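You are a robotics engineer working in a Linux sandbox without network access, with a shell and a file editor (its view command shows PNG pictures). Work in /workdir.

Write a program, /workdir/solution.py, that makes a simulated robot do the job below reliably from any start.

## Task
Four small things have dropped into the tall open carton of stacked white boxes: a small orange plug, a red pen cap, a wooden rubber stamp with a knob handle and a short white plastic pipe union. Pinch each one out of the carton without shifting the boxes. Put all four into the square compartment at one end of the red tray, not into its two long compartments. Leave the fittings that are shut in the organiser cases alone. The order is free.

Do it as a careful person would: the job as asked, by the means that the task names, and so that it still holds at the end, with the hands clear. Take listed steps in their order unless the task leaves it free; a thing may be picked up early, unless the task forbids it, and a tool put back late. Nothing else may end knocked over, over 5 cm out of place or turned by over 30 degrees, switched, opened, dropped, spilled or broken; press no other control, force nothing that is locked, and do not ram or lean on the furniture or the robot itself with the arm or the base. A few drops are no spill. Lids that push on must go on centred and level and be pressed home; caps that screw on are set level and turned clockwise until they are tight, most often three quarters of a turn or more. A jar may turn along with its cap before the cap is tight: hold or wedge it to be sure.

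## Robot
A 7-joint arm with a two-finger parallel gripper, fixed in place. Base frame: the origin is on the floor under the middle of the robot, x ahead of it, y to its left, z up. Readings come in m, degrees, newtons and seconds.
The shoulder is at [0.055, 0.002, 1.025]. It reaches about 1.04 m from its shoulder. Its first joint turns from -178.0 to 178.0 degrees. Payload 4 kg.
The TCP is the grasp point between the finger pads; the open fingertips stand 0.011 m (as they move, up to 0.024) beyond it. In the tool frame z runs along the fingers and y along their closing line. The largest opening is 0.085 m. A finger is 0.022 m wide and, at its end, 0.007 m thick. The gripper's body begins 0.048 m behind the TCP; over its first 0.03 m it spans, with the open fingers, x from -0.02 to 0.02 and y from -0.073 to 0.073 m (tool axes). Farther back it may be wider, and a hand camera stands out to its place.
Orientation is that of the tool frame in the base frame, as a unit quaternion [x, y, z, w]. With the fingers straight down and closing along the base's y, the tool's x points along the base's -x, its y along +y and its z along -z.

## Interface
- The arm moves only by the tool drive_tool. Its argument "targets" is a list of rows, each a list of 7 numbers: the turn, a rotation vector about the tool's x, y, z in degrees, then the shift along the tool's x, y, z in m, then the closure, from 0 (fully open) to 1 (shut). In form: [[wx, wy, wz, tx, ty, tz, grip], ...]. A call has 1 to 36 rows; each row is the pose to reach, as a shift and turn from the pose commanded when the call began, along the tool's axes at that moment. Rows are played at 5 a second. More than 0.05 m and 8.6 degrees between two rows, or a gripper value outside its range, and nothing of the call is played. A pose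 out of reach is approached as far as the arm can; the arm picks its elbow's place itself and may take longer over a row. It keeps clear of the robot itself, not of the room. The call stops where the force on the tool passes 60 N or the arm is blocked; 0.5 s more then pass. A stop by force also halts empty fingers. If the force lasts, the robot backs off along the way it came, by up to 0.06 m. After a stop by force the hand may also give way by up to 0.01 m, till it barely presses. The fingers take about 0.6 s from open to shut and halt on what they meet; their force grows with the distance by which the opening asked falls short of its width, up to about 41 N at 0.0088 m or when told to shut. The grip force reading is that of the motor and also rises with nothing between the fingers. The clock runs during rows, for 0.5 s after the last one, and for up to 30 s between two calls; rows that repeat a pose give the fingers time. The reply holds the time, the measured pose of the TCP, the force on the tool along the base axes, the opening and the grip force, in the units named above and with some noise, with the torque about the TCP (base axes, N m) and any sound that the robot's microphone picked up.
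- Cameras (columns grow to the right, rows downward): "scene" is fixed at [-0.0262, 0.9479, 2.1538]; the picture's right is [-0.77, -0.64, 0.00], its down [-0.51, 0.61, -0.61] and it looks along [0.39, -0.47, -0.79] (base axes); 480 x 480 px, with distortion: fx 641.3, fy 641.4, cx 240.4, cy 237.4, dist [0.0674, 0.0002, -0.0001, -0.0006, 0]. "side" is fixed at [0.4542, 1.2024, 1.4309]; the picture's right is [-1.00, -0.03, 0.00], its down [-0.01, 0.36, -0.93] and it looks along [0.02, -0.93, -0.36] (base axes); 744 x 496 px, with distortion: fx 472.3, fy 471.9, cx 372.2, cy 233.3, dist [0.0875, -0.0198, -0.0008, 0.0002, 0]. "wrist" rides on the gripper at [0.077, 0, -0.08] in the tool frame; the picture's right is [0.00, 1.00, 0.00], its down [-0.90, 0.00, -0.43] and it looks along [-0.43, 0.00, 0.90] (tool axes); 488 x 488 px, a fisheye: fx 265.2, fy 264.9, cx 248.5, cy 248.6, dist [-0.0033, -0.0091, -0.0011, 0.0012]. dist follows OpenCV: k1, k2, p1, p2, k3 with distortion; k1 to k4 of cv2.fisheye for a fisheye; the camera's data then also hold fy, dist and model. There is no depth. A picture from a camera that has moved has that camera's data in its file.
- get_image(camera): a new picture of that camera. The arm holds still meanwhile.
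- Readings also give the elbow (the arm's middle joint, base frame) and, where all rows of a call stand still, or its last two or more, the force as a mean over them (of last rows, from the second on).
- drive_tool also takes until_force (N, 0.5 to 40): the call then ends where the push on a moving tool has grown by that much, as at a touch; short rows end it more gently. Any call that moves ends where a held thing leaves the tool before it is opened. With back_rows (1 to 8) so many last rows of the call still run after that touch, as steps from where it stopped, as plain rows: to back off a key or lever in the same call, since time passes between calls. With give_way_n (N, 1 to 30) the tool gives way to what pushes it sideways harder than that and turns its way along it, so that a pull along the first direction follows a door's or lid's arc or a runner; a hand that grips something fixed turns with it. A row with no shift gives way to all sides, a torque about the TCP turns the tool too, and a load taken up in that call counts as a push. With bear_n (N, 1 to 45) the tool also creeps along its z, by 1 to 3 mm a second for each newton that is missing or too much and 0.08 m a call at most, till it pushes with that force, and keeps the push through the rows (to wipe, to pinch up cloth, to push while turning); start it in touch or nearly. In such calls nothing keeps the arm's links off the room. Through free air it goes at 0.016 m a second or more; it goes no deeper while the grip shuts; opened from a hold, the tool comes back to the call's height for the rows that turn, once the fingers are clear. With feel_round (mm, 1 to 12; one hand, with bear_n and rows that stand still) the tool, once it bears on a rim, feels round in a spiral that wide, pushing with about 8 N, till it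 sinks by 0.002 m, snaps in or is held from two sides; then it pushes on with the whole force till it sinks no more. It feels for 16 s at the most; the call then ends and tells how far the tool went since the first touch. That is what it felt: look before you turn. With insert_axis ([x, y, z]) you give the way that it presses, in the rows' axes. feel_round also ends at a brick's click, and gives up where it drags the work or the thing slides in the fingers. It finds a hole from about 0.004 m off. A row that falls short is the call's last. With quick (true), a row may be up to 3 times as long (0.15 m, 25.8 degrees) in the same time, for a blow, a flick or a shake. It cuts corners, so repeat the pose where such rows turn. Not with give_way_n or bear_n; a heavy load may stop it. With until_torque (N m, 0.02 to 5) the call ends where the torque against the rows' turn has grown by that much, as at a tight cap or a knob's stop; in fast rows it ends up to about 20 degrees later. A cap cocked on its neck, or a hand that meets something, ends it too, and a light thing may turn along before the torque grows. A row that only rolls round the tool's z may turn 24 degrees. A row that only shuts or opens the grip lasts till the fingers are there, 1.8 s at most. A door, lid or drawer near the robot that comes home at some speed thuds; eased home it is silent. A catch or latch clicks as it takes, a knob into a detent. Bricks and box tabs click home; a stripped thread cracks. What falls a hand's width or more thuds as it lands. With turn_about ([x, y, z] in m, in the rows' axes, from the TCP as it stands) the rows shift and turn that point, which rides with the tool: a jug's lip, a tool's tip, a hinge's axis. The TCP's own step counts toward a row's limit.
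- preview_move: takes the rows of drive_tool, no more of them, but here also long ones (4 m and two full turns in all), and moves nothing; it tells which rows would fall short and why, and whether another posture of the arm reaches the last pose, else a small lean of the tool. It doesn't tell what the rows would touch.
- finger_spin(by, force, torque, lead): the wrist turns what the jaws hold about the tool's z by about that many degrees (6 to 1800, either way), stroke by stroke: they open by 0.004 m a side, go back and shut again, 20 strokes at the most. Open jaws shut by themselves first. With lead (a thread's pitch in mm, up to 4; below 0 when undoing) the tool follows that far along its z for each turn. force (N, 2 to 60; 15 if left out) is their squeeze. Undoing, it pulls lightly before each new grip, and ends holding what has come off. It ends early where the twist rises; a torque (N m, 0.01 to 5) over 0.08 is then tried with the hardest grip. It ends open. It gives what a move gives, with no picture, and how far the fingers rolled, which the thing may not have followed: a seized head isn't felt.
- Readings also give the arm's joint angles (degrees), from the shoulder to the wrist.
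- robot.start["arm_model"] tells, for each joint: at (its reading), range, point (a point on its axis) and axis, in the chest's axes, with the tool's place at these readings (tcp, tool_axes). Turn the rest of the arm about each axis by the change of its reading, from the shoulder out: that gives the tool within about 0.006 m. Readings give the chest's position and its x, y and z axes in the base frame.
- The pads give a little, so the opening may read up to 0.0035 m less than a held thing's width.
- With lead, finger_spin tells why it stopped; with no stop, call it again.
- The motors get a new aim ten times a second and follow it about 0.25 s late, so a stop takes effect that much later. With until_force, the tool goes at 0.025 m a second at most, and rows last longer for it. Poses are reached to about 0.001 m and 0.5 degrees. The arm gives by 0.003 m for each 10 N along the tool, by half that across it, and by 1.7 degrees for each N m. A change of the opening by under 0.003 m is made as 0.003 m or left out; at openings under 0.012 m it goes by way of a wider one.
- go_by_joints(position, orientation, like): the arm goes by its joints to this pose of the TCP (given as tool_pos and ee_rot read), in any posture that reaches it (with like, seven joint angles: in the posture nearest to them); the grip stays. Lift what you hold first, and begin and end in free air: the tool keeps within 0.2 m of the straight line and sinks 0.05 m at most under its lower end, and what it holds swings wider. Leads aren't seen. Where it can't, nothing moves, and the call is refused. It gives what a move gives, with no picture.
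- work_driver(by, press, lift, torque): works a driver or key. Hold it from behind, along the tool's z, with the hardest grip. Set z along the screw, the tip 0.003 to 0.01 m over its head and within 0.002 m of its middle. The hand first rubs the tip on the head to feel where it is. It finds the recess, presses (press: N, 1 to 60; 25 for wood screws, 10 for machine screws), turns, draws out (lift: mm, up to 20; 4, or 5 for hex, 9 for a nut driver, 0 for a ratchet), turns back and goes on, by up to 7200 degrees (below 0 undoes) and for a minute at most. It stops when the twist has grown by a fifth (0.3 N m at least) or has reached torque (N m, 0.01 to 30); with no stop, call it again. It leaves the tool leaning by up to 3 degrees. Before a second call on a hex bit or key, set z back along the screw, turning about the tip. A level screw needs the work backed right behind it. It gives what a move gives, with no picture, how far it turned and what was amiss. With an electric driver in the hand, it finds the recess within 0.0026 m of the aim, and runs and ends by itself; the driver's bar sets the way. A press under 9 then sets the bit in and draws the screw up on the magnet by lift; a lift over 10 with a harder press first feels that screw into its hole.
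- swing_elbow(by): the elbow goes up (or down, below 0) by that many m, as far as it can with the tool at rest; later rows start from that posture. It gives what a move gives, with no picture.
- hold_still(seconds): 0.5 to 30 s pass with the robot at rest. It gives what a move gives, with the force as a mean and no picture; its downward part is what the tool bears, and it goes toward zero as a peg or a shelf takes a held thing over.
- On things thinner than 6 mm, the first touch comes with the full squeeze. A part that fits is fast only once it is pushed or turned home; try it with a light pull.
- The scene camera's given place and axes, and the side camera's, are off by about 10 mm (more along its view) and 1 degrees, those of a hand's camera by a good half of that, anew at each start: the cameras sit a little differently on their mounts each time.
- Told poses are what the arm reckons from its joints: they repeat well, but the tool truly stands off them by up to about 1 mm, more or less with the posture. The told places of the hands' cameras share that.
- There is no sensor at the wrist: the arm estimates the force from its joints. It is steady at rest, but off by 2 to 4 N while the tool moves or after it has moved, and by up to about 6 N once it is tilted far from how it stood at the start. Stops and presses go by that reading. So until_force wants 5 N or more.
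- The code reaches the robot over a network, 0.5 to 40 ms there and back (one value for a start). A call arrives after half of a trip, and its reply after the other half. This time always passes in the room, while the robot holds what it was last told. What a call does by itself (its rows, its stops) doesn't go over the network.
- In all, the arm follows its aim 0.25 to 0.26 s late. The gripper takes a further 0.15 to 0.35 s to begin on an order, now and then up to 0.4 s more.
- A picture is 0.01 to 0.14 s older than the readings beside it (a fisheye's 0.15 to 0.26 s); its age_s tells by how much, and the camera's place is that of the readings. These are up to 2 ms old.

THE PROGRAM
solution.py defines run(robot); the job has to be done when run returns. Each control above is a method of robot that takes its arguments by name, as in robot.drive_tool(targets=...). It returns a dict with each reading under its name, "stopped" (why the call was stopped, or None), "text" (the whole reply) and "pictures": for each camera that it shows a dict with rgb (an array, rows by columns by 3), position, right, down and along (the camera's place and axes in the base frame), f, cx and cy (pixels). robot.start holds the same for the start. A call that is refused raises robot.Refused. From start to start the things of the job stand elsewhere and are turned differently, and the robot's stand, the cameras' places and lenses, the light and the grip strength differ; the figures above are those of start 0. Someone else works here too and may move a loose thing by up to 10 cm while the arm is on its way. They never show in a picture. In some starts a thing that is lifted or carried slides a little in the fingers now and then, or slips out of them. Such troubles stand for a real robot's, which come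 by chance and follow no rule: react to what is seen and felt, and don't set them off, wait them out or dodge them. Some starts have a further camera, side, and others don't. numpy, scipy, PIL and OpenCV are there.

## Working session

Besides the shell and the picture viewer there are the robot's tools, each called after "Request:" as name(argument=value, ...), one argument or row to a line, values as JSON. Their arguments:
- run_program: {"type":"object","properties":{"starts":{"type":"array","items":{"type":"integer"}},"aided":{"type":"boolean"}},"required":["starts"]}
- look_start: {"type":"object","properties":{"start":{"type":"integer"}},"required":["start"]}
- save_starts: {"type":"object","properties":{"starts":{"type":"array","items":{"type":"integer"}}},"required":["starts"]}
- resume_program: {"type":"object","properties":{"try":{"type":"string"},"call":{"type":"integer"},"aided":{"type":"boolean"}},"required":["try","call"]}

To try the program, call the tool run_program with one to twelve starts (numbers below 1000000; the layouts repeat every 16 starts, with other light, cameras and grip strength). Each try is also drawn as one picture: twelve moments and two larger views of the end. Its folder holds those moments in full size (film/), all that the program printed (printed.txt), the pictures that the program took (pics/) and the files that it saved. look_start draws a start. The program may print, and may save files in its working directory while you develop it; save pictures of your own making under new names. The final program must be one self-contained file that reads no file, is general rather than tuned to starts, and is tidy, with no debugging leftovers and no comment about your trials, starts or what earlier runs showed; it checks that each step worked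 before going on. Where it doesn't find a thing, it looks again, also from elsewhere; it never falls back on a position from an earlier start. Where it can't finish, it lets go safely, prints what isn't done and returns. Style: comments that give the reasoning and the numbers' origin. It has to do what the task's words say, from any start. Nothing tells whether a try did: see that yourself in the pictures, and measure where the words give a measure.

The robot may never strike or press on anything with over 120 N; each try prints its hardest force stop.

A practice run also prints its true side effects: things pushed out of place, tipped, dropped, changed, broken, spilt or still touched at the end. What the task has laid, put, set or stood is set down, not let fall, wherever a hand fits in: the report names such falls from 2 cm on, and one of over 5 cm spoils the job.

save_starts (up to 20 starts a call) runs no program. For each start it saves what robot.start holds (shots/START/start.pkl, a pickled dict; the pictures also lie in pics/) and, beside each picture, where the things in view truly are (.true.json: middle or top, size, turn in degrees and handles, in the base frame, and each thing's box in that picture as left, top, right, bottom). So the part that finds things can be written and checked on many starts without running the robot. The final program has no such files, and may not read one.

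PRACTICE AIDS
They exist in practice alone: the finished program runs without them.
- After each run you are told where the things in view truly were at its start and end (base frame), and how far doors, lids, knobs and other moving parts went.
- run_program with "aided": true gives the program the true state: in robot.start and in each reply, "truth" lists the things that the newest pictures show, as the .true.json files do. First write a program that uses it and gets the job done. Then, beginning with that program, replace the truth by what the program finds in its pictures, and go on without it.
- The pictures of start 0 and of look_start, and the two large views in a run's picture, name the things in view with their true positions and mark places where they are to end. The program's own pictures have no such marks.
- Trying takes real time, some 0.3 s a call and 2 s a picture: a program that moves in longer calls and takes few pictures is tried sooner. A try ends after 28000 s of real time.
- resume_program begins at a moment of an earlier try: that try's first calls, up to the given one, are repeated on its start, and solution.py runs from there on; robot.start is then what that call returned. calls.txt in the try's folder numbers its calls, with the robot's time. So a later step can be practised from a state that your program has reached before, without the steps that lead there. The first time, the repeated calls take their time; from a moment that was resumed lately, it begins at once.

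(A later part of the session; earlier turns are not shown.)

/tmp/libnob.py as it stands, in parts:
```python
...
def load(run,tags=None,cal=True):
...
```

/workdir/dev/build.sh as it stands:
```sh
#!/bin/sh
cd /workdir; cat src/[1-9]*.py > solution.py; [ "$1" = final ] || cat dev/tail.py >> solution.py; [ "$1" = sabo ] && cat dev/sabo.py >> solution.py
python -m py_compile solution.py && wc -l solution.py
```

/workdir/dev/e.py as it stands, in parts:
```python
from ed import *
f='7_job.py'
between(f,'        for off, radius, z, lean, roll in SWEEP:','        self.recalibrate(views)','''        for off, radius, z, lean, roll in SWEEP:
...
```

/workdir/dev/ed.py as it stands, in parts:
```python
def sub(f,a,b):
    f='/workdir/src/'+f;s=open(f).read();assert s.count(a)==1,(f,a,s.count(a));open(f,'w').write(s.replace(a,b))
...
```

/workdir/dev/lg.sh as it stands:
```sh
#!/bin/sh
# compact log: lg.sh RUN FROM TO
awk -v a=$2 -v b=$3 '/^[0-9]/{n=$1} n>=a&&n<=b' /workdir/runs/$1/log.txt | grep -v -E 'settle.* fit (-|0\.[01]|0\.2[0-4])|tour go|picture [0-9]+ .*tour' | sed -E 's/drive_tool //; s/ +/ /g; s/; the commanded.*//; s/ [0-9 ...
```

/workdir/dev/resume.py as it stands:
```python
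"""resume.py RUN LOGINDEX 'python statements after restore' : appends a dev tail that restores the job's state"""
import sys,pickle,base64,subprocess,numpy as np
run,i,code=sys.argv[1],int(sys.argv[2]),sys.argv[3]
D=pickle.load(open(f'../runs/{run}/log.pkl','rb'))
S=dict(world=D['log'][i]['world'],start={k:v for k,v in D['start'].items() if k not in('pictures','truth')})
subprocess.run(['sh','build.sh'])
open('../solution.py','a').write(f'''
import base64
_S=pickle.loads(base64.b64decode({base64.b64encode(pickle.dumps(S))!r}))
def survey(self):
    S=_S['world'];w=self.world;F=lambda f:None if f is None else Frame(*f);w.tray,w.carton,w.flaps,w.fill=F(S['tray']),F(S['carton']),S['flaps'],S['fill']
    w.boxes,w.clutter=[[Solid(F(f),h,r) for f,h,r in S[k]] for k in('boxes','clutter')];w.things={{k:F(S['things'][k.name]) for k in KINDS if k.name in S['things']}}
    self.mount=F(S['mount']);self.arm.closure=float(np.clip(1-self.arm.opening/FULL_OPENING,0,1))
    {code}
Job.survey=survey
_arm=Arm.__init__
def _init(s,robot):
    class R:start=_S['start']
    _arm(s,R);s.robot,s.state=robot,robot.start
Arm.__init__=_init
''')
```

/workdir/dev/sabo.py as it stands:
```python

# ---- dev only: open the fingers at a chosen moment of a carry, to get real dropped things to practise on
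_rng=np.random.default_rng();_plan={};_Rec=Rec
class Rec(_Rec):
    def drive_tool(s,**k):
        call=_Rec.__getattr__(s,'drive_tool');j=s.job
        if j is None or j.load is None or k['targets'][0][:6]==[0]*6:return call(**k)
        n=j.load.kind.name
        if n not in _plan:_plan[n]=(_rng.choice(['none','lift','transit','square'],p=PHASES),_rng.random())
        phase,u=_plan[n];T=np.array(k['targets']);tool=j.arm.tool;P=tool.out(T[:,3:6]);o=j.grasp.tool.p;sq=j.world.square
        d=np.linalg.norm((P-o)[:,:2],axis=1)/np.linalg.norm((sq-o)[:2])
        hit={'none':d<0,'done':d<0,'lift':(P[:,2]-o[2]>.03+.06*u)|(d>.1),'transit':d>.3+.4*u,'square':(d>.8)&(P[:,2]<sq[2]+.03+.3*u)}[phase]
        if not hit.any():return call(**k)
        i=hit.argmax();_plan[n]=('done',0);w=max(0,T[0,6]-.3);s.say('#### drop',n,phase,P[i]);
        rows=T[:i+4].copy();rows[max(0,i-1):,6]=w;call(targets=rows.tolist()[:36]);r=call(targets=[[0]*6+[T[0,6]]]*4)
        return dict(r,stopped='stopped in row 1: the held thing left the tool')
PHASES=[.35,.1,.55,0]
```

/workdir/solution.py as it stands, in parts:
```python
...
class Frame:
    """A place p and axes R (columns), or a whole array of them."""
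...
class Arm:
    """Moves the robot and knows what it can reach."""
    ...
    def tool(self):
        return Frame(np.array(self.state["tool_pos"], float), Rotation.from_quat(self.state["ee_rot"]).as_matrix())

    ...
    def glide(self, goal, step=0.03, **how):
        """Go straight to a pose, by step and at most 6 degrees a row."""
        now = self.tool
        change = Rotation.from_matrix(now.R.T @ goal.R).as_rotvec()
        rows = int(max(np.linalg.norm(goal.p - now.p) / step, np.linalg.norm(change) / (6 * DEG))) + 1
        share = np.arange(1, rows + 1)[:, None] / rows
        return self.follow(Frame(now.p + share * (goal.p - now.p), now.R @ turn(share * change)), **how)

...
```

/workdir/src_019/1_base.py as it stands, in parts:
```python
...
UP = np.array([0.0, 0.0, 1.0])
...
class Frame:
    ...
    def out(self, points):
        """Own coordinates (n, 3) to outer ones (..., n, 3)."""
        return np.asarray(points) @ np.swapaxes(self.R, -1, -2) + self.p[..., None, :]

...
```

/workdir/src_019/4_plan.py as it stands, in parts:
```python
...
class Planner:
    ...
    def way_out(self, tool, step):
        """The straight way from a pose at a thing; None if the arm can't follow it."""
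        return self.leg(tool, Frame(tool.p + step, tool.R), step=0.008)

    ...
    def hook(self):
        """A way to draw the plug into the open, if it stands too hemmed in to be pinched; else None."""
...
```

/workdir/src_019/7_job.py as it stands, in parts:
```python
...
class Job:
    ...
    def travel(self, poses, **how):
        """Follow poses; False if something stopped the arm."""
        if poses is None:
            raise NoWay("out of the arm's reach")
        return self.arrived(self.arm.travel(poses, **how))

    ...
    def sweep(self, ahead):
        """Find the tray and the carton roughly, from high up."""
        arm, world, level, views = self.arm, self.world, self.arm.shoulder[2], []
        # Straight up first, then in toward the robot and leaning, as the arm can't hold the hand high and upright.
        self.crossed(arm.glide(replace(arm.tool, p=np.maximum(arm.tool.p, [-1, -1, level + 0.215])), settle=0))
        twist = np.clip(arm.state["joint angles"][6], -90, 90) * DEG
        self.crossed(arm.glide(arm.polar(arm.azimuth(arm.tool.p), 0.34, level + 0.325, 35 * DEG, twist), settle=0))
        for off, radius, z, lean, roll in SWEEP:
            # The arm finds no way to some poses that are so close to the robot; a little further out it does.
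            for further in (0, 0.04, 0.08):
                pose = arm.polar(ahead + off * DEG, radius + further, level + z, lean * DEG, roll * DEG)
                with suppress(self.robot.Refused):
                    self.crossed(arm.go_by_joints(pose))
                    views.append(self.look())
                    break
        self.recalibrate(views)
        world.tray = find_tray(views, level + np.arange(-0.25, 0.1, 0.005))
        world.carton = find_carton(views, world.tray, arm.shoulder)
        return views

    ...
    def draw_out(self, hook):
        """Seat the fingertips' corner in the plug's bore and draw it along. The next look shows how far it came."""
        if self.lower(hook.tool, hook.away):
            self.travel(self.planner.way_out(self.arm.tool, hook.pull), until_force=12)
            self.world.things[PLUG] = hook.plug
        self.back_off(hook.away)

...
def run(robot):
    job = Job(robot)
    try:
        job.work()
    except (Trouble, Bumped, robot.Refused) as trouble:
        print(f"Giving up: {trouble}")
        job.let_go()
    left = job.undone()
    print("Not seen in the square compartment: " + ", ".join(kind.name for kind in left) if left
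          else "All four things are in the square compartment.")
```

```bash
cd /workdir/dev; sed -n '66,82p' ../runs/018_start38/calls.txt | cut -c1-150; python - <<'E'
import pickle
D=pickle.load(open('../runs/018_start38/log.pkl','rb'))
print([(i,r['call'],r['tag']) for i,r in enumerate(D['log'])])
print(D['start'].keys())
E
```

```text
66 141.8 s drive_tool
67 145.5 s drive_tool
68 145.6 s get_image
69 149.1 s drive_tool
70 162.3 s drive_tool
71 164.1 s drive_tool
72 164.1 s get_image
73 169.3 s drive_tool
74 172.5 s drive_tool
75 172.5 s get_image
76 174.5 s drive_tool
77 178.2 s drive_tool
78 180.6 s drive_tool
79 182.1 s drive_tool
80 203.7 s drive_tool
81 205.9 s drive_tool
82 205.9 s get_image
[(0, 3, 'survey close_in'), (1, 6, 'survey close_in'), (2, 13, 'survey close_in'), (3, 16, 'survey close_in'), (4, 18, 'survey close_in'), (5, 24, 'survey deliver'), (6, 30, 'survey deliver')]
dict_keys(['stopped', 'text', 'time_s', 'tool_pos', 'ee_rot', 'wrist_force', 'mean force', 'wrist_torque', 'gripper_width', 'grip_force', 'joint angles', 'elbow', "joints allow a turn about the tool's z of", 'chest position', 'chest axes', 'pictures', 'arm_model'])
```

```bash
cd /workdir; cat src/[1-9]*.py > solution.py; cat >> solution.py <<'E'


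def run(robot):
    class R: start = dict(robot.start, arm_model=dict(point=np.random.rand(7,3).tolist()))
    arm = Arm(R); arm.robot = robot; arm.closure = 1.0
    def say(tag):
        r = robot.get_image(camera="wrist")
        t = [t for t in r.get("truth", []) if t["name"] == "pipe plug"]
        if not t: t = [t for t in robot.get_image(camera="scene").get("truth", []) if t["name"] == "pipe plug"]
        print(tag, arm.tool.p, arm.state["wrist_force"], [{k: v for k, v in x.items() if k not in ("box", "name")} for x in t])
    say("seated")
    base = arm.tool
    print(base.R.round(3).tolist())
    for d in (0.004, 0.008, 0.012, 0.02, 0.03):
        arm.glide(Frame(base.p + [0, d, 0], base.R), step=0.002)
        say(d)
E
```

```text
(no output)
```

Request:
resume_program(
  try="018_start38",
  call=77,
  aided=true,
)

```text
start 38: the program ran to its end; ended at 188 s after 11 calls; force stops 0; side effects: none; picture: runs/021_start38/film.png
truly, at the start (base frame, m): pipe plug middle [0.636, 0.354, 1.163], turned -135.0 degrees; parts tray middle [0.424, 0.525, 0.926], turned -118.0 degrees; rubber stamp middle [0.491, 0.28, 1.192], turned 116.0 degrees; marker cap middle [0.542, 0.307, 1.174], turned -135.0 degrees; pipe union middle [0.736, 0.292, 1.193], turned 8.0 degrees; right tall carton flap middle [0.561, 0.11, 1.117], turned to 262.0 degrees (shut 0.0, open 190.0); hose kit box middle [0.556, 0.243, 1.108], turned -140.0 degrees; diode box middle [0.629, 0.154, 1.212], turned -129.0 degrees; relay box middle [0.626, 0.174, 1.176], turned -131.0 degrees; hose kit box middle [0.691, 0.081, 1.11], turned -140.0 degrees; breaker box middle [0.721, 0.052, 1.171], turned -140.0 degrees; level sender box middle [0.688, 0.199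, 1.177], turned -126.0 degrees; lamp box middle [0.739, 0.063, 1.202], turned -53.0 degrees; tall carton middle [0.673, 0.204, 1.035], turned -135.0 degrees; solenoid box middle [0.699, 0.209, 1.218], turned -122.0 degrees; front tall carton flap middle [0.51, 0.394, 1.117], turned to 243.5 degrees (shut 0.0, open 190.0)
truly, at the end (base frame, m): pipe plug middle [0.662, 0.292, 1.163], turned -129.0 degrees; parts tray middle [0.424, 0.525, 0.926], turned -118.0 degrees; rubber stamp middle [0.491, 0.28, 1.192], turned 116.0 degrees; marker cap middle [0.542, 0.307, 1.174], turned -135.0 degrees; pipe union middle [0.737, 0.292, 1.193], turned 8.0 degrees; hose kit box middle [0.656, 0.326, 1.108], turned -140.0 degrees; solenoid box middle [0.699, 0.209, 1.218], turned -122.0 degrees; level sender box middle [0.688, 0.199, 1.177], turned -126.0 degrees; relay box middle [0.626, 0.174, 1.176], turned -131.0 degrees; hose kit box middle [0.556, 0.243, 1.108], turned -140.0 degrees; left tall carton flap middle [0.792, 0.303, 1.114], turned to 256.0 degrees (shut 0.0, open 190.0); diode box middle [0.629, 0.154, 1.212], turned -129.0 degrees; front tall carton flap middle [0.51, 0.394, 1.117], turned to 243.6 degrees (shut 0.0, open 190.0); hose kit box middle [0.79, 0.165, 1.11], turned -140.0 degrees; tall carton middle [0.673, 0.204, 1.035], turned -135.0 degrees; right tall carton flap middle [0.561, 0.11, 1.117], turned to 262.0 degrees (shut 0.0, open 190.0)
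truly, parts that move: right tall carton flap turns from 0 (shut) to 190 (open) degrees: 262 at the start, 262 to 262 on the way, 262 at the end; front tall carton flap turns from 0 (shut) to 190 (open) degrees: 243.5 at the start, 243.5 to 243.6 on the way, 243.6 at the end; left tall carton flap turns from 0 (shut) to 190 (open) degrees: 256 at the start, 256 to 256 on the way, 256 at the end
seated [0.6561 0.301  1.1959] [0.2, -0.6, -0.5] [{'centre': [0.662, 0.289, 1.163], 'size': [0.032, 0.03, 0.02], 'yaw': -129.0, 'tilt': 0, 'foot_top_z': [1.153, 1.173]}]
[[0.786, -0.213, 0.58], [0.213, -0.787, -0.578], [0.58, 0.578, -0.574]]
0.004 [0.657  0.3045 1.1954] [-0.8, -2.0, -0.8] [{'centre': [0.662, 0.292, 1.163], 'size': [0.032, 0.03, 0.02], 'yaw': -129.0, 'tilt': 0, 'foot_top_z': [1.153, 1.173]}]
0.008 [0.6557 0.3086 1.1957] [-2.7, -0.7, -0.8] [{'centre': [0.662, 0.292, 1.163], 'size': [0.032, 0.03, 0.02], 'yaw': -129.0, 'tilt': 0, 'foot_top_z': [1.153, 1.173]}]
0.012 [0.6559 0.3135 1.1957] [-1.6, -0.9, -1.8] [{'centre': [0.662, 0.292, 1.163], 'size': [0.032, 0.03, 0.02], 'yaw': -129.0, 'tilt': 0, 'foot_top_z': [1.153, 1.173]}]
0.02 [0.6548 0.3198 1.1948] [-2.3, -0.1, -1.1] [{'centre': [0.662, 0.292, 1.163], 'size': [0.032, 0.03, 0.02], 'yaw': -129.0, 'tilt': 0, 'foot_top_z': [1.153, 1.173]}]
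0.03 [0.6548 0.3198 1.1948] [-2.4, -0.2, -1.0] [{'centre': [0.662, 0.292, 1.163], 'size': [0.032, 0.03, 0.02], 'yaw': -129.0, 'tilt': 0, 'foot_top_z': [1.153, 1.173]}]
```

```bash
cd /workdir; cat src/[1-9]*.py > solution.py; cat >> solution.py <<'E'


def run(robot):
    class R: start = dict(robot.start, arm_model=dict(point=np.random.rand(7,3).tolist()))
    arm = Arm(R); arm.robot = robot; arm.closure = 1.0
    def say(tag):
        r = robot.get_image(camera="wrist")
        t = [t for t in r.get("truth", []) if t["name"] == "pipe plug"]
        if not t: t = [t for t in robot.get_image(camera="scene").get("truth", []) if t["name"] == "pipe plug"]
        print(tag, arm.tool.p, arm.state["wrist_force"], [(x["centre"], x["tilt"]) for x in t], arm.halt)
    base = arm.tool
    for d in (0.001, 0.002, 0.003):
        arm.glide(Frame(base.p + [0, 0, -d], base.R), step=0.002)
        say(-d)
    for d in (0.004, 0.008, 0.014, 0.02, 0.03):
        arm.glide(Frame(base.p + [-d/4, d, -0.002], base.R), step=0.002)
        say(d)
E
```

```text
(no output)
```

Request:
resume_program(
  try="018_start38",
  call=77,
  aided=true,
)

```text
start 38: the program ran to its end; ended at 192 s after 16 calls; force stops 0; side effects: case f cap is still touched; picture: runs/022_start38/film.png
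truly, at the start (base frame, m): pipe plug middle [0.636, 0.354, 1.163], turned -135.0 degrees; parts tray middle [0.424, 0.525, 0.926], turned -118.0 degrees; rubber stamp middle [0.491, 0.28, 1.192], turned 116.0 degrees; marker cap middle [0.542, 0.307, 1.174], turned -135.0 degrees; pipe union middle [0.736, 0.292, 1.193], turned 8.0 degrees; right tall carton flap middle [0.561, 0.11, 1.117], turned to 262.0 degrees (shut 0.0, open 190.0); hose kit box middle [0.556, 0.243, 1.108], turned -140.0 degrees; diode box middle [0.629, 0.154, 1.212], turned -129.0 degrees; relay box middle [0.626, 0.174, 1.176], turned -131.0 degrees; hose kit box middle [0.691, 0.081, 1.11], turned -140.0 degrees; breaker box middle [0.721, 0.052, 1.171], turned -140.0 degrees; level sender box middle [0.688, 0.199, 1.177], turned -126.0 degrees; lamp box middle [0.739, 0.063, 1.202], turned -53.0 degrees; tall carton middle [0.673, 0.204, 1.035], turned -135.0 degrees; solenoid box middle [0.699, 0.209, 1.218], turned -122.0 degrees; front tall carton flap middle [0.51, 0.394, 1.117], turned to 243.5 degrees (shut 0.0, open 190.0)
truly, at the end (base frame, m): pipe plug middle [0.655, 0.314, 1.161], turned -129.0 degrees; parts tray middle [0.424, 0.525, 0.926], turned -118.0 degrees; rubber stamp middle [0.491, 0.28, 1.192], turned 116.0 degrees; marker cap middle [0.542, 0.307, 1.174], turned -135.0 degrees; pipe union middle [0.736, 0.293, 1.191], turned 8.0 degrees; hose kit box middle [0.656, 0.327, 1.107], turned -140.0 degrees; solenoid box middle [0.699, 0.209, 1.218], turned -122.0 degrees; level sender box middle [0.688, 0.199, 1.177], turned -126.0 degrees; hose kit box middle [0.556, 0.243, 1.108], turned -140.0 degrees; relay box middle [0.626, 0.174, 1.176], turned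 -131.0 degrees; left tall carton flap middle [0.792, 0.303, 1.114], turned to 256.1 degrees (shut 0.0, open 190.0); front tall carton flap middle [0.51, 0.394, 1.117], turned to 243.7 degrees (shut 0.0, open 190.0); diode box middle [0.629, 0.154, 1.212], turned -129.0 degrees; tall carton middle [0.673, 0.204, 1.035], turned -135.0 degrees; hose kit box middle [0.79, 0.165, 1.11], turned -140.0 degrees; right tall carton flap middle [0.561, 0.11, 1.117], turned to 262.1 degrees (shut 0.0, open 190.0)
truly, parts that move: right tall carton flap turns from 0 (shut) to 190 (open) degrees: 262 at the start, 262 to 262.1 on the way, 262.1 at the end; front tall carton flap turns from 0 (shut) to 190 (open) degrees: 243.5 at the start, 243.5 to 243.7 on the way, 243.7 at the end; left tall carton flap turns from 0 (shut) to 190 (open) degrees: 256 at the start, 256 to 256.1 on the way, 256.1 at the end
-0.001 [0.6562 0.3005 1.1952] [0.4, -1.3, 1.3] [([0.662, 0.289, 1.162], 0)] 
-0.002 [0.6562 0.3007 1.1946] [-0.4, -0.3, 4.2] [([0.662, 0.289, 1.162], 0)] 
-0.003 [0.6561 0.301  1.1936] [0.7, -2.4, 3.0] [([0.662, 0.289, 1.161], 0)] 
0.004 [0.6551 0.3041 1.1934] [0.1, -2.2, 2.0] [([0.661, 0.291, 1.161], 0)] 
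0.008 [0.654  0.3094 1.1938] [0.6, -2.9, 2.6] [([0.66, 0.297, 1.161], 0)] 
0.014 [0.6528 0.3148 1.1938] [-1.4, -2.4, 1.9] [([0.659, 0.302, 1.161], 0)] 
0.02 [0.6506 0.3214 1.1936] [-1.3, -1.2, 3.9] [([0.657, 0.309, 1.161], 0)] 
0.03 [0.6483 0.3275 1.1937] [-0.8, -3.3, 3.3] [([0.655, 0.314, 1.161], 0)]
```

```bash
cd /workdir/dev; python - <<'E'
from ed import *
sub('7_job.py',"""            self.travel(self.planner.way_out(self.arm.tool, hook.pull), until_force=12)
""","""            # Going 1.5 mm past the touch presses with some 4 N, which keeps the corner from riding out of its seat.
            pressed = Frame(self.arm.tool.p - 0.0015 * UP, self.arm.tool.R)
            self.arm.glide(pressed, settle=0)
            self.travel(self.planner.way_out(pressed, hook.pull), until_force=12)
""")
sub('7_job.py',"# The arm finds no way to some poses that are so close to the robot; a little further out it does.","# So close to the robot the arm may refuse a pose, which is then tried a little further out.")
sub('7_job.py',"""    except (Trouble, Bumped, robot.Refused) as trouble:
        print(f"Giving up: {trouble}")
""","""    except Exception as trouble:    # whatever it is, the hand mustn't be left holding a thing
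        print(f"Giving up: {trouble}")
""")
E
python resume.py 013_start95 25 'self.transfer(PLUG,KINDS[1:],False);raise Trouble("test end")'
```

```text
2325 solution.py
```

Request:
resume_program(
  try="013_start95",
  call=69,
)

```text
start 95: the program ran to its end; ended at 210 s after 29 calls; force stops 0; side effects: none; picture: runs/023_start95/film.png
truly, at the start (base frame, m): pipe plug middle [0.636, 0.424, 1.163], turned -135.0 degrees; parts tray middle [0.417, 0.658, 0.926], turned -135.0 degrees; rubber stamp middle [0.513, 0.315, 1.192], turned -45.0 degrees; marker cap middle [0.542, 0.377, 1.174], turned -135.0 degrees; pipe union middle [0.701, 0.401, 1.193], turned -37.0 degrees; right tall carton flap middle [0.561, 0.181, 1.117], turned to 262.0 degrees (shut 0.0, open 190.0); diode box middle [0.629, 0.224, 1.212], turned -129.0 degrees; hose kit box middle [0.556, 0.313, 1.108], turned -140.0 degrees; relay box middle [0.626, 0.245, 1.176], turned -131.0 degrees; hose kit box middle [0.691, 0.152, 1.11], turned -140.0 degrees; breaker box middle [0.721, 0.123, 1.171], turned -140.0 degrees; lamp box middle [0.739, 0.134, 1.202], turned -53.0 degrees; level sender box middle [0.688, 0.27, 1.177], turned -126.0 degrees; tall carton middle [0.673, 0.274, 1.035], turned -135.0 degrees; solenoid box middle [0.699, 0.279, 1.218], turned -122.0 degrees; front tall carton flap middle [0.51, 0.465, 1.117], turned to 243.5 degrees (shut 0.0, open 190.0)
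truly, at the end (base frame, m): pipe plug middle [0.325, 0.561, 0.896], turned -107.0 degrees; parts tray middle [0.417, 0.658, 0.926], turned -135.0 degrees; rubber stamp middle [0.513, 0.315, 1.192], turned -45.0 degrees; marker cap middle [0.542, 0.377, 1.174], turned -135.0 degrees; pipe union middle [0.699, 0.401, 1.193], turned -37.0 degrees; front tall carton flap middle [0.51, 0.465, 1.117], turned to 243.6 degrees (shut 0.0, open 190.0); hose kit box middle [0.556, 0.313, 1.108], turned -140.0 degrees; hose kit box middle [0.655, 0.397, 1.108], turned -140.0 degrees; right flat organiser latch middle [0.623, 0.819, 0.892], turned to -0.0 degrees (shut 0.0, open 75.0); right taped organiser latch middle [0.653, 0.82, 0.969], turned to -0.0 degrees (shut 0.0, open 75.0)
truly, parts that move: right tall carton flap turns from 0 (shut) to 190 (open) degrees: 262 at the start, 262 to 262 on the way, 262 at the end; front tall carton flap turns from 0 (shut) to 190 (open) degrees: 243.5 at the start, 243.5 to 243.6 on the way, 243.6 at the end; left tall carton flap turns from 0 (shut) to 190 (open) degrees: 256 at the start, 256 to 256.1 on the way, 256.1 at the end; right taped organiser latch turns from 0 (shut) to 75 (open) degrees: -0 at the start, -0 to -0 on the way, -0 at the end; right flat organiser latch turns from 0 (shut) to 75 (open) degrees: -0 at the start, -0 to -0 on the way, -0 at the end
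Giving up: test end
Not seen in the square compartment: red pen cap, rubber stamp, pipe union
```

```bash
cd /workdir/dev; python resume.py 010_start38 25 'self.transfer(PLUG,KINDS[1:],False);raise Trouble("test end")'
```

```text
2325 solution.py
```

Request:
resume_program(
  try="010_start38",
  call=69,
)

```text
start 38: the program ran to its end; ended at 233 s after 27 calls; force stops 0; side effects: none; picture: runs/024_start38/film.png
truly, at the start (base frame, m): pipe plug middle [0.636, 0.354, 1.163], turned -135.0 degrees; parts tray middle [0.424, 0.525, 0.926], turned -118.0 degrees; rubber stamp middle [0.491, 0.28, 1.192], turned 116.0 degrees; marker cap middle [0.542, 0.307, 1.174], turned -135.0 degrees; pipe union middle [0.736, 0.292, 1.193], turned 8.0 degrees; right tall carton flap middle [0.561, 0.11, 1.117], turned to 262.0 degrees (shut 0.0, open 190.0); hose kit box middle [0.556, 0.243, 1.108], turned -140.0 degrees; diode box middle [0.629, 0.154, 1.212], turned -129.0 degrees; relay box middle [0.626, 0.174, 1.176], turned -131.0 degrees; hose kit box middle [0.691, 0.081, 1.11], turned -140.0 degrees; breaker box middle [0.721, 0.052, 1.171], turned -140.0 degrees; level sender box middle [0.688, 0.199, 1.177], turned -126.0 degrees; lamp box middle [0.739, 0.063, 1.202], turned -53.0 degrees; tall carton middle [0.673, 0.204, 1.035], turned -135.0 degrees; solenoid box middle [0.699, 0.209, 1.218], turned -122.0 degrees; front tall carton flap middle [0.51, 0.394, 1.117], turned to 243.5 degrees (shut 0.0, open 190.0)
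truly, at the end (base frame, m): pipe plug middle [0.402, 0.425, 0.899], turned -155.0 degrees; parts tray middle [0.424, 0.525, 0.926], turned -118.0 degrees; rubber stamp middle [0.491, 0.28, 1.192], turned 116.0 degrees; marker cap middle [0.542, 0.307, 1.174], turned -135.0 degrees; pipe union middle [0.737, 0.292, 1.193], turned 8.0 degrees; front tall carton flap middle [0.51, 0.394, 1.117], turned to 243.6 degrees (shut 0.0, open 190.0); hose kit box middle [0.556, 0.243, 1.108], turned -140.0 degrees; hose kit box middle [0.657, 0.326, 1.108], turned -140.0 degrees; tall carton middle [0.673, 0.204, 1.035], turned -135.0 degrees; right tall carton flap middle [0.561, 0.11, 1.117], turned to 262.0 degrees (shut 0.0, open 190.0); relay box middle [0.626, 0.174, 1.176], turned -131.0 degrees; right flat organiser latch middle [0.623, 0.749, 0.892], turned to -0.0 degrees (shut 0.0, open 75.0); right taped organiser latch middle [0.653, 0.749, 0.969], turned to -0.0 degrees (shut 0.0, open 75.0); level sender box middle [0.688, 0.199, 1.177], turned -126.0 degrees; diode box middle [0.629, 0.154, 1.212], turned -129.0 degrees; hex nut middle [0.751, 0.601, 0.87], turned -133.0 degrees
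truly, parts that move: right tall carton flap turns from 0 (shut) to 190 (open) degrees: 262 at the start, 262 to 262 on the way, 262 at the end; front tall carton flap turns from 0 (shut) to 190 (open) degrees: 243.5 at the start, 243.5 to 243.6 on the way, 243.6 at the end; left tall carton flap turns from 0 (shut) to 190 (open) degrees: 256 at the start, 256 to 256.1 on the way, 256.1 at the end; right taped organiser latch turns from 0 (shut) to 75 (open) degrees: -0 at the start, -0 to -0 on the way, -0 at the end; right flat organiser latch turns from 0 (shut) to 75 (open) degrees: -0 at the start, -0 to -0 on the way, -0 at the end
Giving up: the orange plug slipped
Not seen in the square compartment: orange plug, red pen cap, rubber stamp, pipe union
```

```bash
cd /workdir/dev; for r in 023_start95 024_start38; do sh lg.sh $r 0 20 130 | grep 'hook\|pick\|draw_out\|orange plug'; echo; done
```

```text
 hook lean 50 twist -21 room 7.8 pull [-0.052 0.03 0. ] away [0. 0. 0.0397] tool [0.6703 0.3607 1.1943]
7 survey close_in draw_out lower 1 10 t 158.6 [0.6698, 0.3606, 1.2063] F [0.3, -1.7, -3.5] w 0.0 18.2 q [61, 51, 60, 27, -4, 86, -
8 survey close_in draw_out lower 23 5 t 161.9 [0.6699, 0.3608, 1.1962] F [0.8, -2.2, 0.4] w 0.0 18.3 q [63, 50, 60, 30, -4, 83, -2
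9 survey close_in draw_out 1 t 162.7 [0.6698, 0.3607, 1.196] F [1.0, -2.8, 1.4] w 0.0 18.7 q [63, 50, 60, 30, -4, 83, -20] 
10 survey close_in draw_out 6 12 t 166.2 [0.6185, 0.3901, 1.1952] F [-0.2, -3.6, 1.7] w 0.0 18.2 q [71, 49, 62, 35, -1, 84, -24] 
11 survey close_in draw_out back_off 5 t 167.7 [0.6181, 0.3903, 1.2328] F [0.7, -1.6, -1.8] w 0.0 18.7 q [65, 50, 60, 20, -2, 94, 
 hook None
 pick orange plug lean 28 twist -40 room 4.1 w 0.023 span 0.023 away [0. 0. 0.0508]
 settle orange plug 1v [0.6331 0.3809 1.1615] up 1.00 moved 2.3 fit 0.55
 settle orange plug 1v [0.633 0.3809 1.1615] up 1.00 moved 0.2 fit 0.42

 hook None
 pick orange plug lean 22 twist 0 room 9.0 w 0.023 span 0.023 away [0. 0. 0.0537]
 settle orange plug 1v [0.6633 0.2903 1.1632] up 1.00 moved 2.7 fit 0.61
 find_thing orange plug 0.61
 hook lean 40 twist -26 room 9.0 pull [0. 0.06 0. ] away [0. 0. 0.0401] tool [0.6583 0.2954 1.1973]
7 survey close_in draw_out lower 1 10 t 179.2 [0.6586, 0.2953, 1.2096] F [-0.4, -1.4, -1.4] w 0.0 26.4 q [47, 46, 21, 20, 22, 98, 
8 survey close_in draw_out lower 23 5 t 182.7 [0.6581, 0.295, 1.1984] F [-0.4, -2.0, 2.4] w 0.0 26.7 q [47, 47, 21, 21, 22, 98, -2
9 survey close_in draw_out 1 t 183.4 [0.658, 0.2946, 1.1979] F [-0.2, -2.4, 2.5] w 0.0 26.5 q [47, 46, 21, 21, 22, 98, -28] 
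10 survey close_in draw_out 6 12 t 186.9 [0.6591, 0.3555, 1.1952] F [-0.4, 1.7, 0.1] w 0.0 25.9 q [51, 50, 22, 17, 22, 96, -33] 
11 survey close_in draw_out back_off 5 t 188.5 [0.6583, 0.3557, 1.2359] F [-1.0, -2.4, 0.6] w 0.0 26.7 q [52, 46, 22, 20, 24, 92, 
 hook None
 pick orange plug lean 25 twist 0 room 9.0 w 0.023 span 0.023 away [0. 0. 0.0526]
 settle orange plug 1v [0.6675 0.3184 1.1632] up 1.00 moved 3.0 fit 0.56
 find_thing orange plug 0.56
 hook None
 pick orange plug lean 34 twist -50 room 5.2 w 0.023 span 0.023 away [0. 0. 0.0529]
 settle orange plug 1v [0.6668 0.3182 1.1632] up 1.00 moved 0.7 fit 0.56
 settle orange plug 1v [0.667 0.3182 1.1632] up 1.00 moved 0.2 fit 0.40
```

```bash
cd /workdir/dev; sh lg.sh 024_start38 14 30 190; sh build.sh final; awk 'length>120' ../solution.py; grep -n "open(\|pickle" ../solution.py
```

```text
14 picture 2 survey close_in
 settle orange plug 1v [0.6675 0.3184 1.1632] up 1.00 moved 3.0 fit 0.56
 find_thing orange plug 0.56
 settle pipe union 1v [0.7394 0.2928 1.1927] up 1.00 moved 1.2 fit 0.60
 hook None
 pick orange plug lean 34 twist -50 room 5.2 w 0.023 span 0.023 away [0. 0. 0.0529]
15 survey close_in 5 t 211.8 [0.6584, 0.342, 1.2374] F [-1.7, -0.8, -0.9] w 0.0327 0.0 q [30, 41, 0, 18, -1, 93, 0] 
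16 survey close_in go cross 12 t 214.8 [0.661, 0.3216, 1.2373] F [0.7, 0.4, 0.8] w 0.0327 0.1 q [45, 43, 19, 18, 15, 95, -52] 
17 picture 3 survey close_in
 settle orange plug 1v [0.6668 0.3182 1.1632] up 1.00 moved 0.7 fit 0.56
 settle pipe union 1v [0.7387 0.2934 1.1927] up 1.00 moved 0.4 fit 0.66
18 survey close_in 6 8 t 218.3 [0.6602, 0.3213, 1.1848] F [-0.9, -1.5, -0.3] w 0.0327 0.1 q [45, 44, 19, 25, 15, 92, -53] 
19 picture 4 survey close_in
 settle orange plug 1v [0.667 0.3182 1.1632] up 1.00 moved 0.2 fit 0.40
 settle pipe union 1v [0.7391 0.2932 1.1927] up 1.00 moved 0.8 fit 0.55
20 survey pinch 5 t 220.6 [0.6602, 0.3213, 1.185] F [-0.9, -1.5, -0.3] w 0.022 32.1 q [45, 44, 19, 25, 15, 92, -53] 
21 survey pinch 3 t 221.8 [0.6601, 0.3211, 1.2374] F [-1.9, -2.5, -1.6] w 0.022 32.2 q [45, 44, 19, 17, 15, 96, -51] 
 set_down lean 19 twist 5 room 5.6 [0.3844 0.4473 0.9217] merit -1.0 up 0.97
22 survey deliver go cross 1 t 223.2 [0.6601, 0.322, 1.2621] F [-0.9, -1.3, -1.6] w 0.022 32.1 q [45, 41, 19, 18, 16, 93, -51] 
23 survey deliver go cross 14 t 226.7 [0.3844, 0.4469, 1.2632] F [0.8, -0.8, 1.0] w 0.0217 32.2 q [51, 24, -5, 38, 0, 99, 5] 
24 survey deliver go cross 12 t 229.6 [0.3844, 0.4466, 1.0589] F [0.7, -0.9, 2.2] w 0.0217 32.3 q [48, 20, -6, 82, 1, 58, 5] 
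25 picture 5 survey deliver
 best_fit [0.4257 0.5281 0.9691] 0.56
 set_down lean 19 twist 5 room 5.6 [0.3844 0.4473 0.9217] merit -1.0 up 0.97
26 survey deliver go cross 4 t 231.6 [0.3837, 0.447, 1.029] F [-0.8, -1.1, 0.9] w 0.0141 0.1 q [48, 22, -7, 86, 0, 54, 6] stopped in row 4: the held thing left the tool
27 survey deliver go cross arrived hold_still 0 t 233.1 [0.3838, 0.4471, 1.0291] F [-0.8, -1.0, 0.8] w 0.0144 0.0 q [48, 22, -7, 86, 0, 54, 6] 
## Giving up: the orange plug slipped
## Not seen in the square compartment: orange plug, red pen cap, rubber stamp, pipe union
real 171 cpu 40 MB 185
2275 solution.py
```

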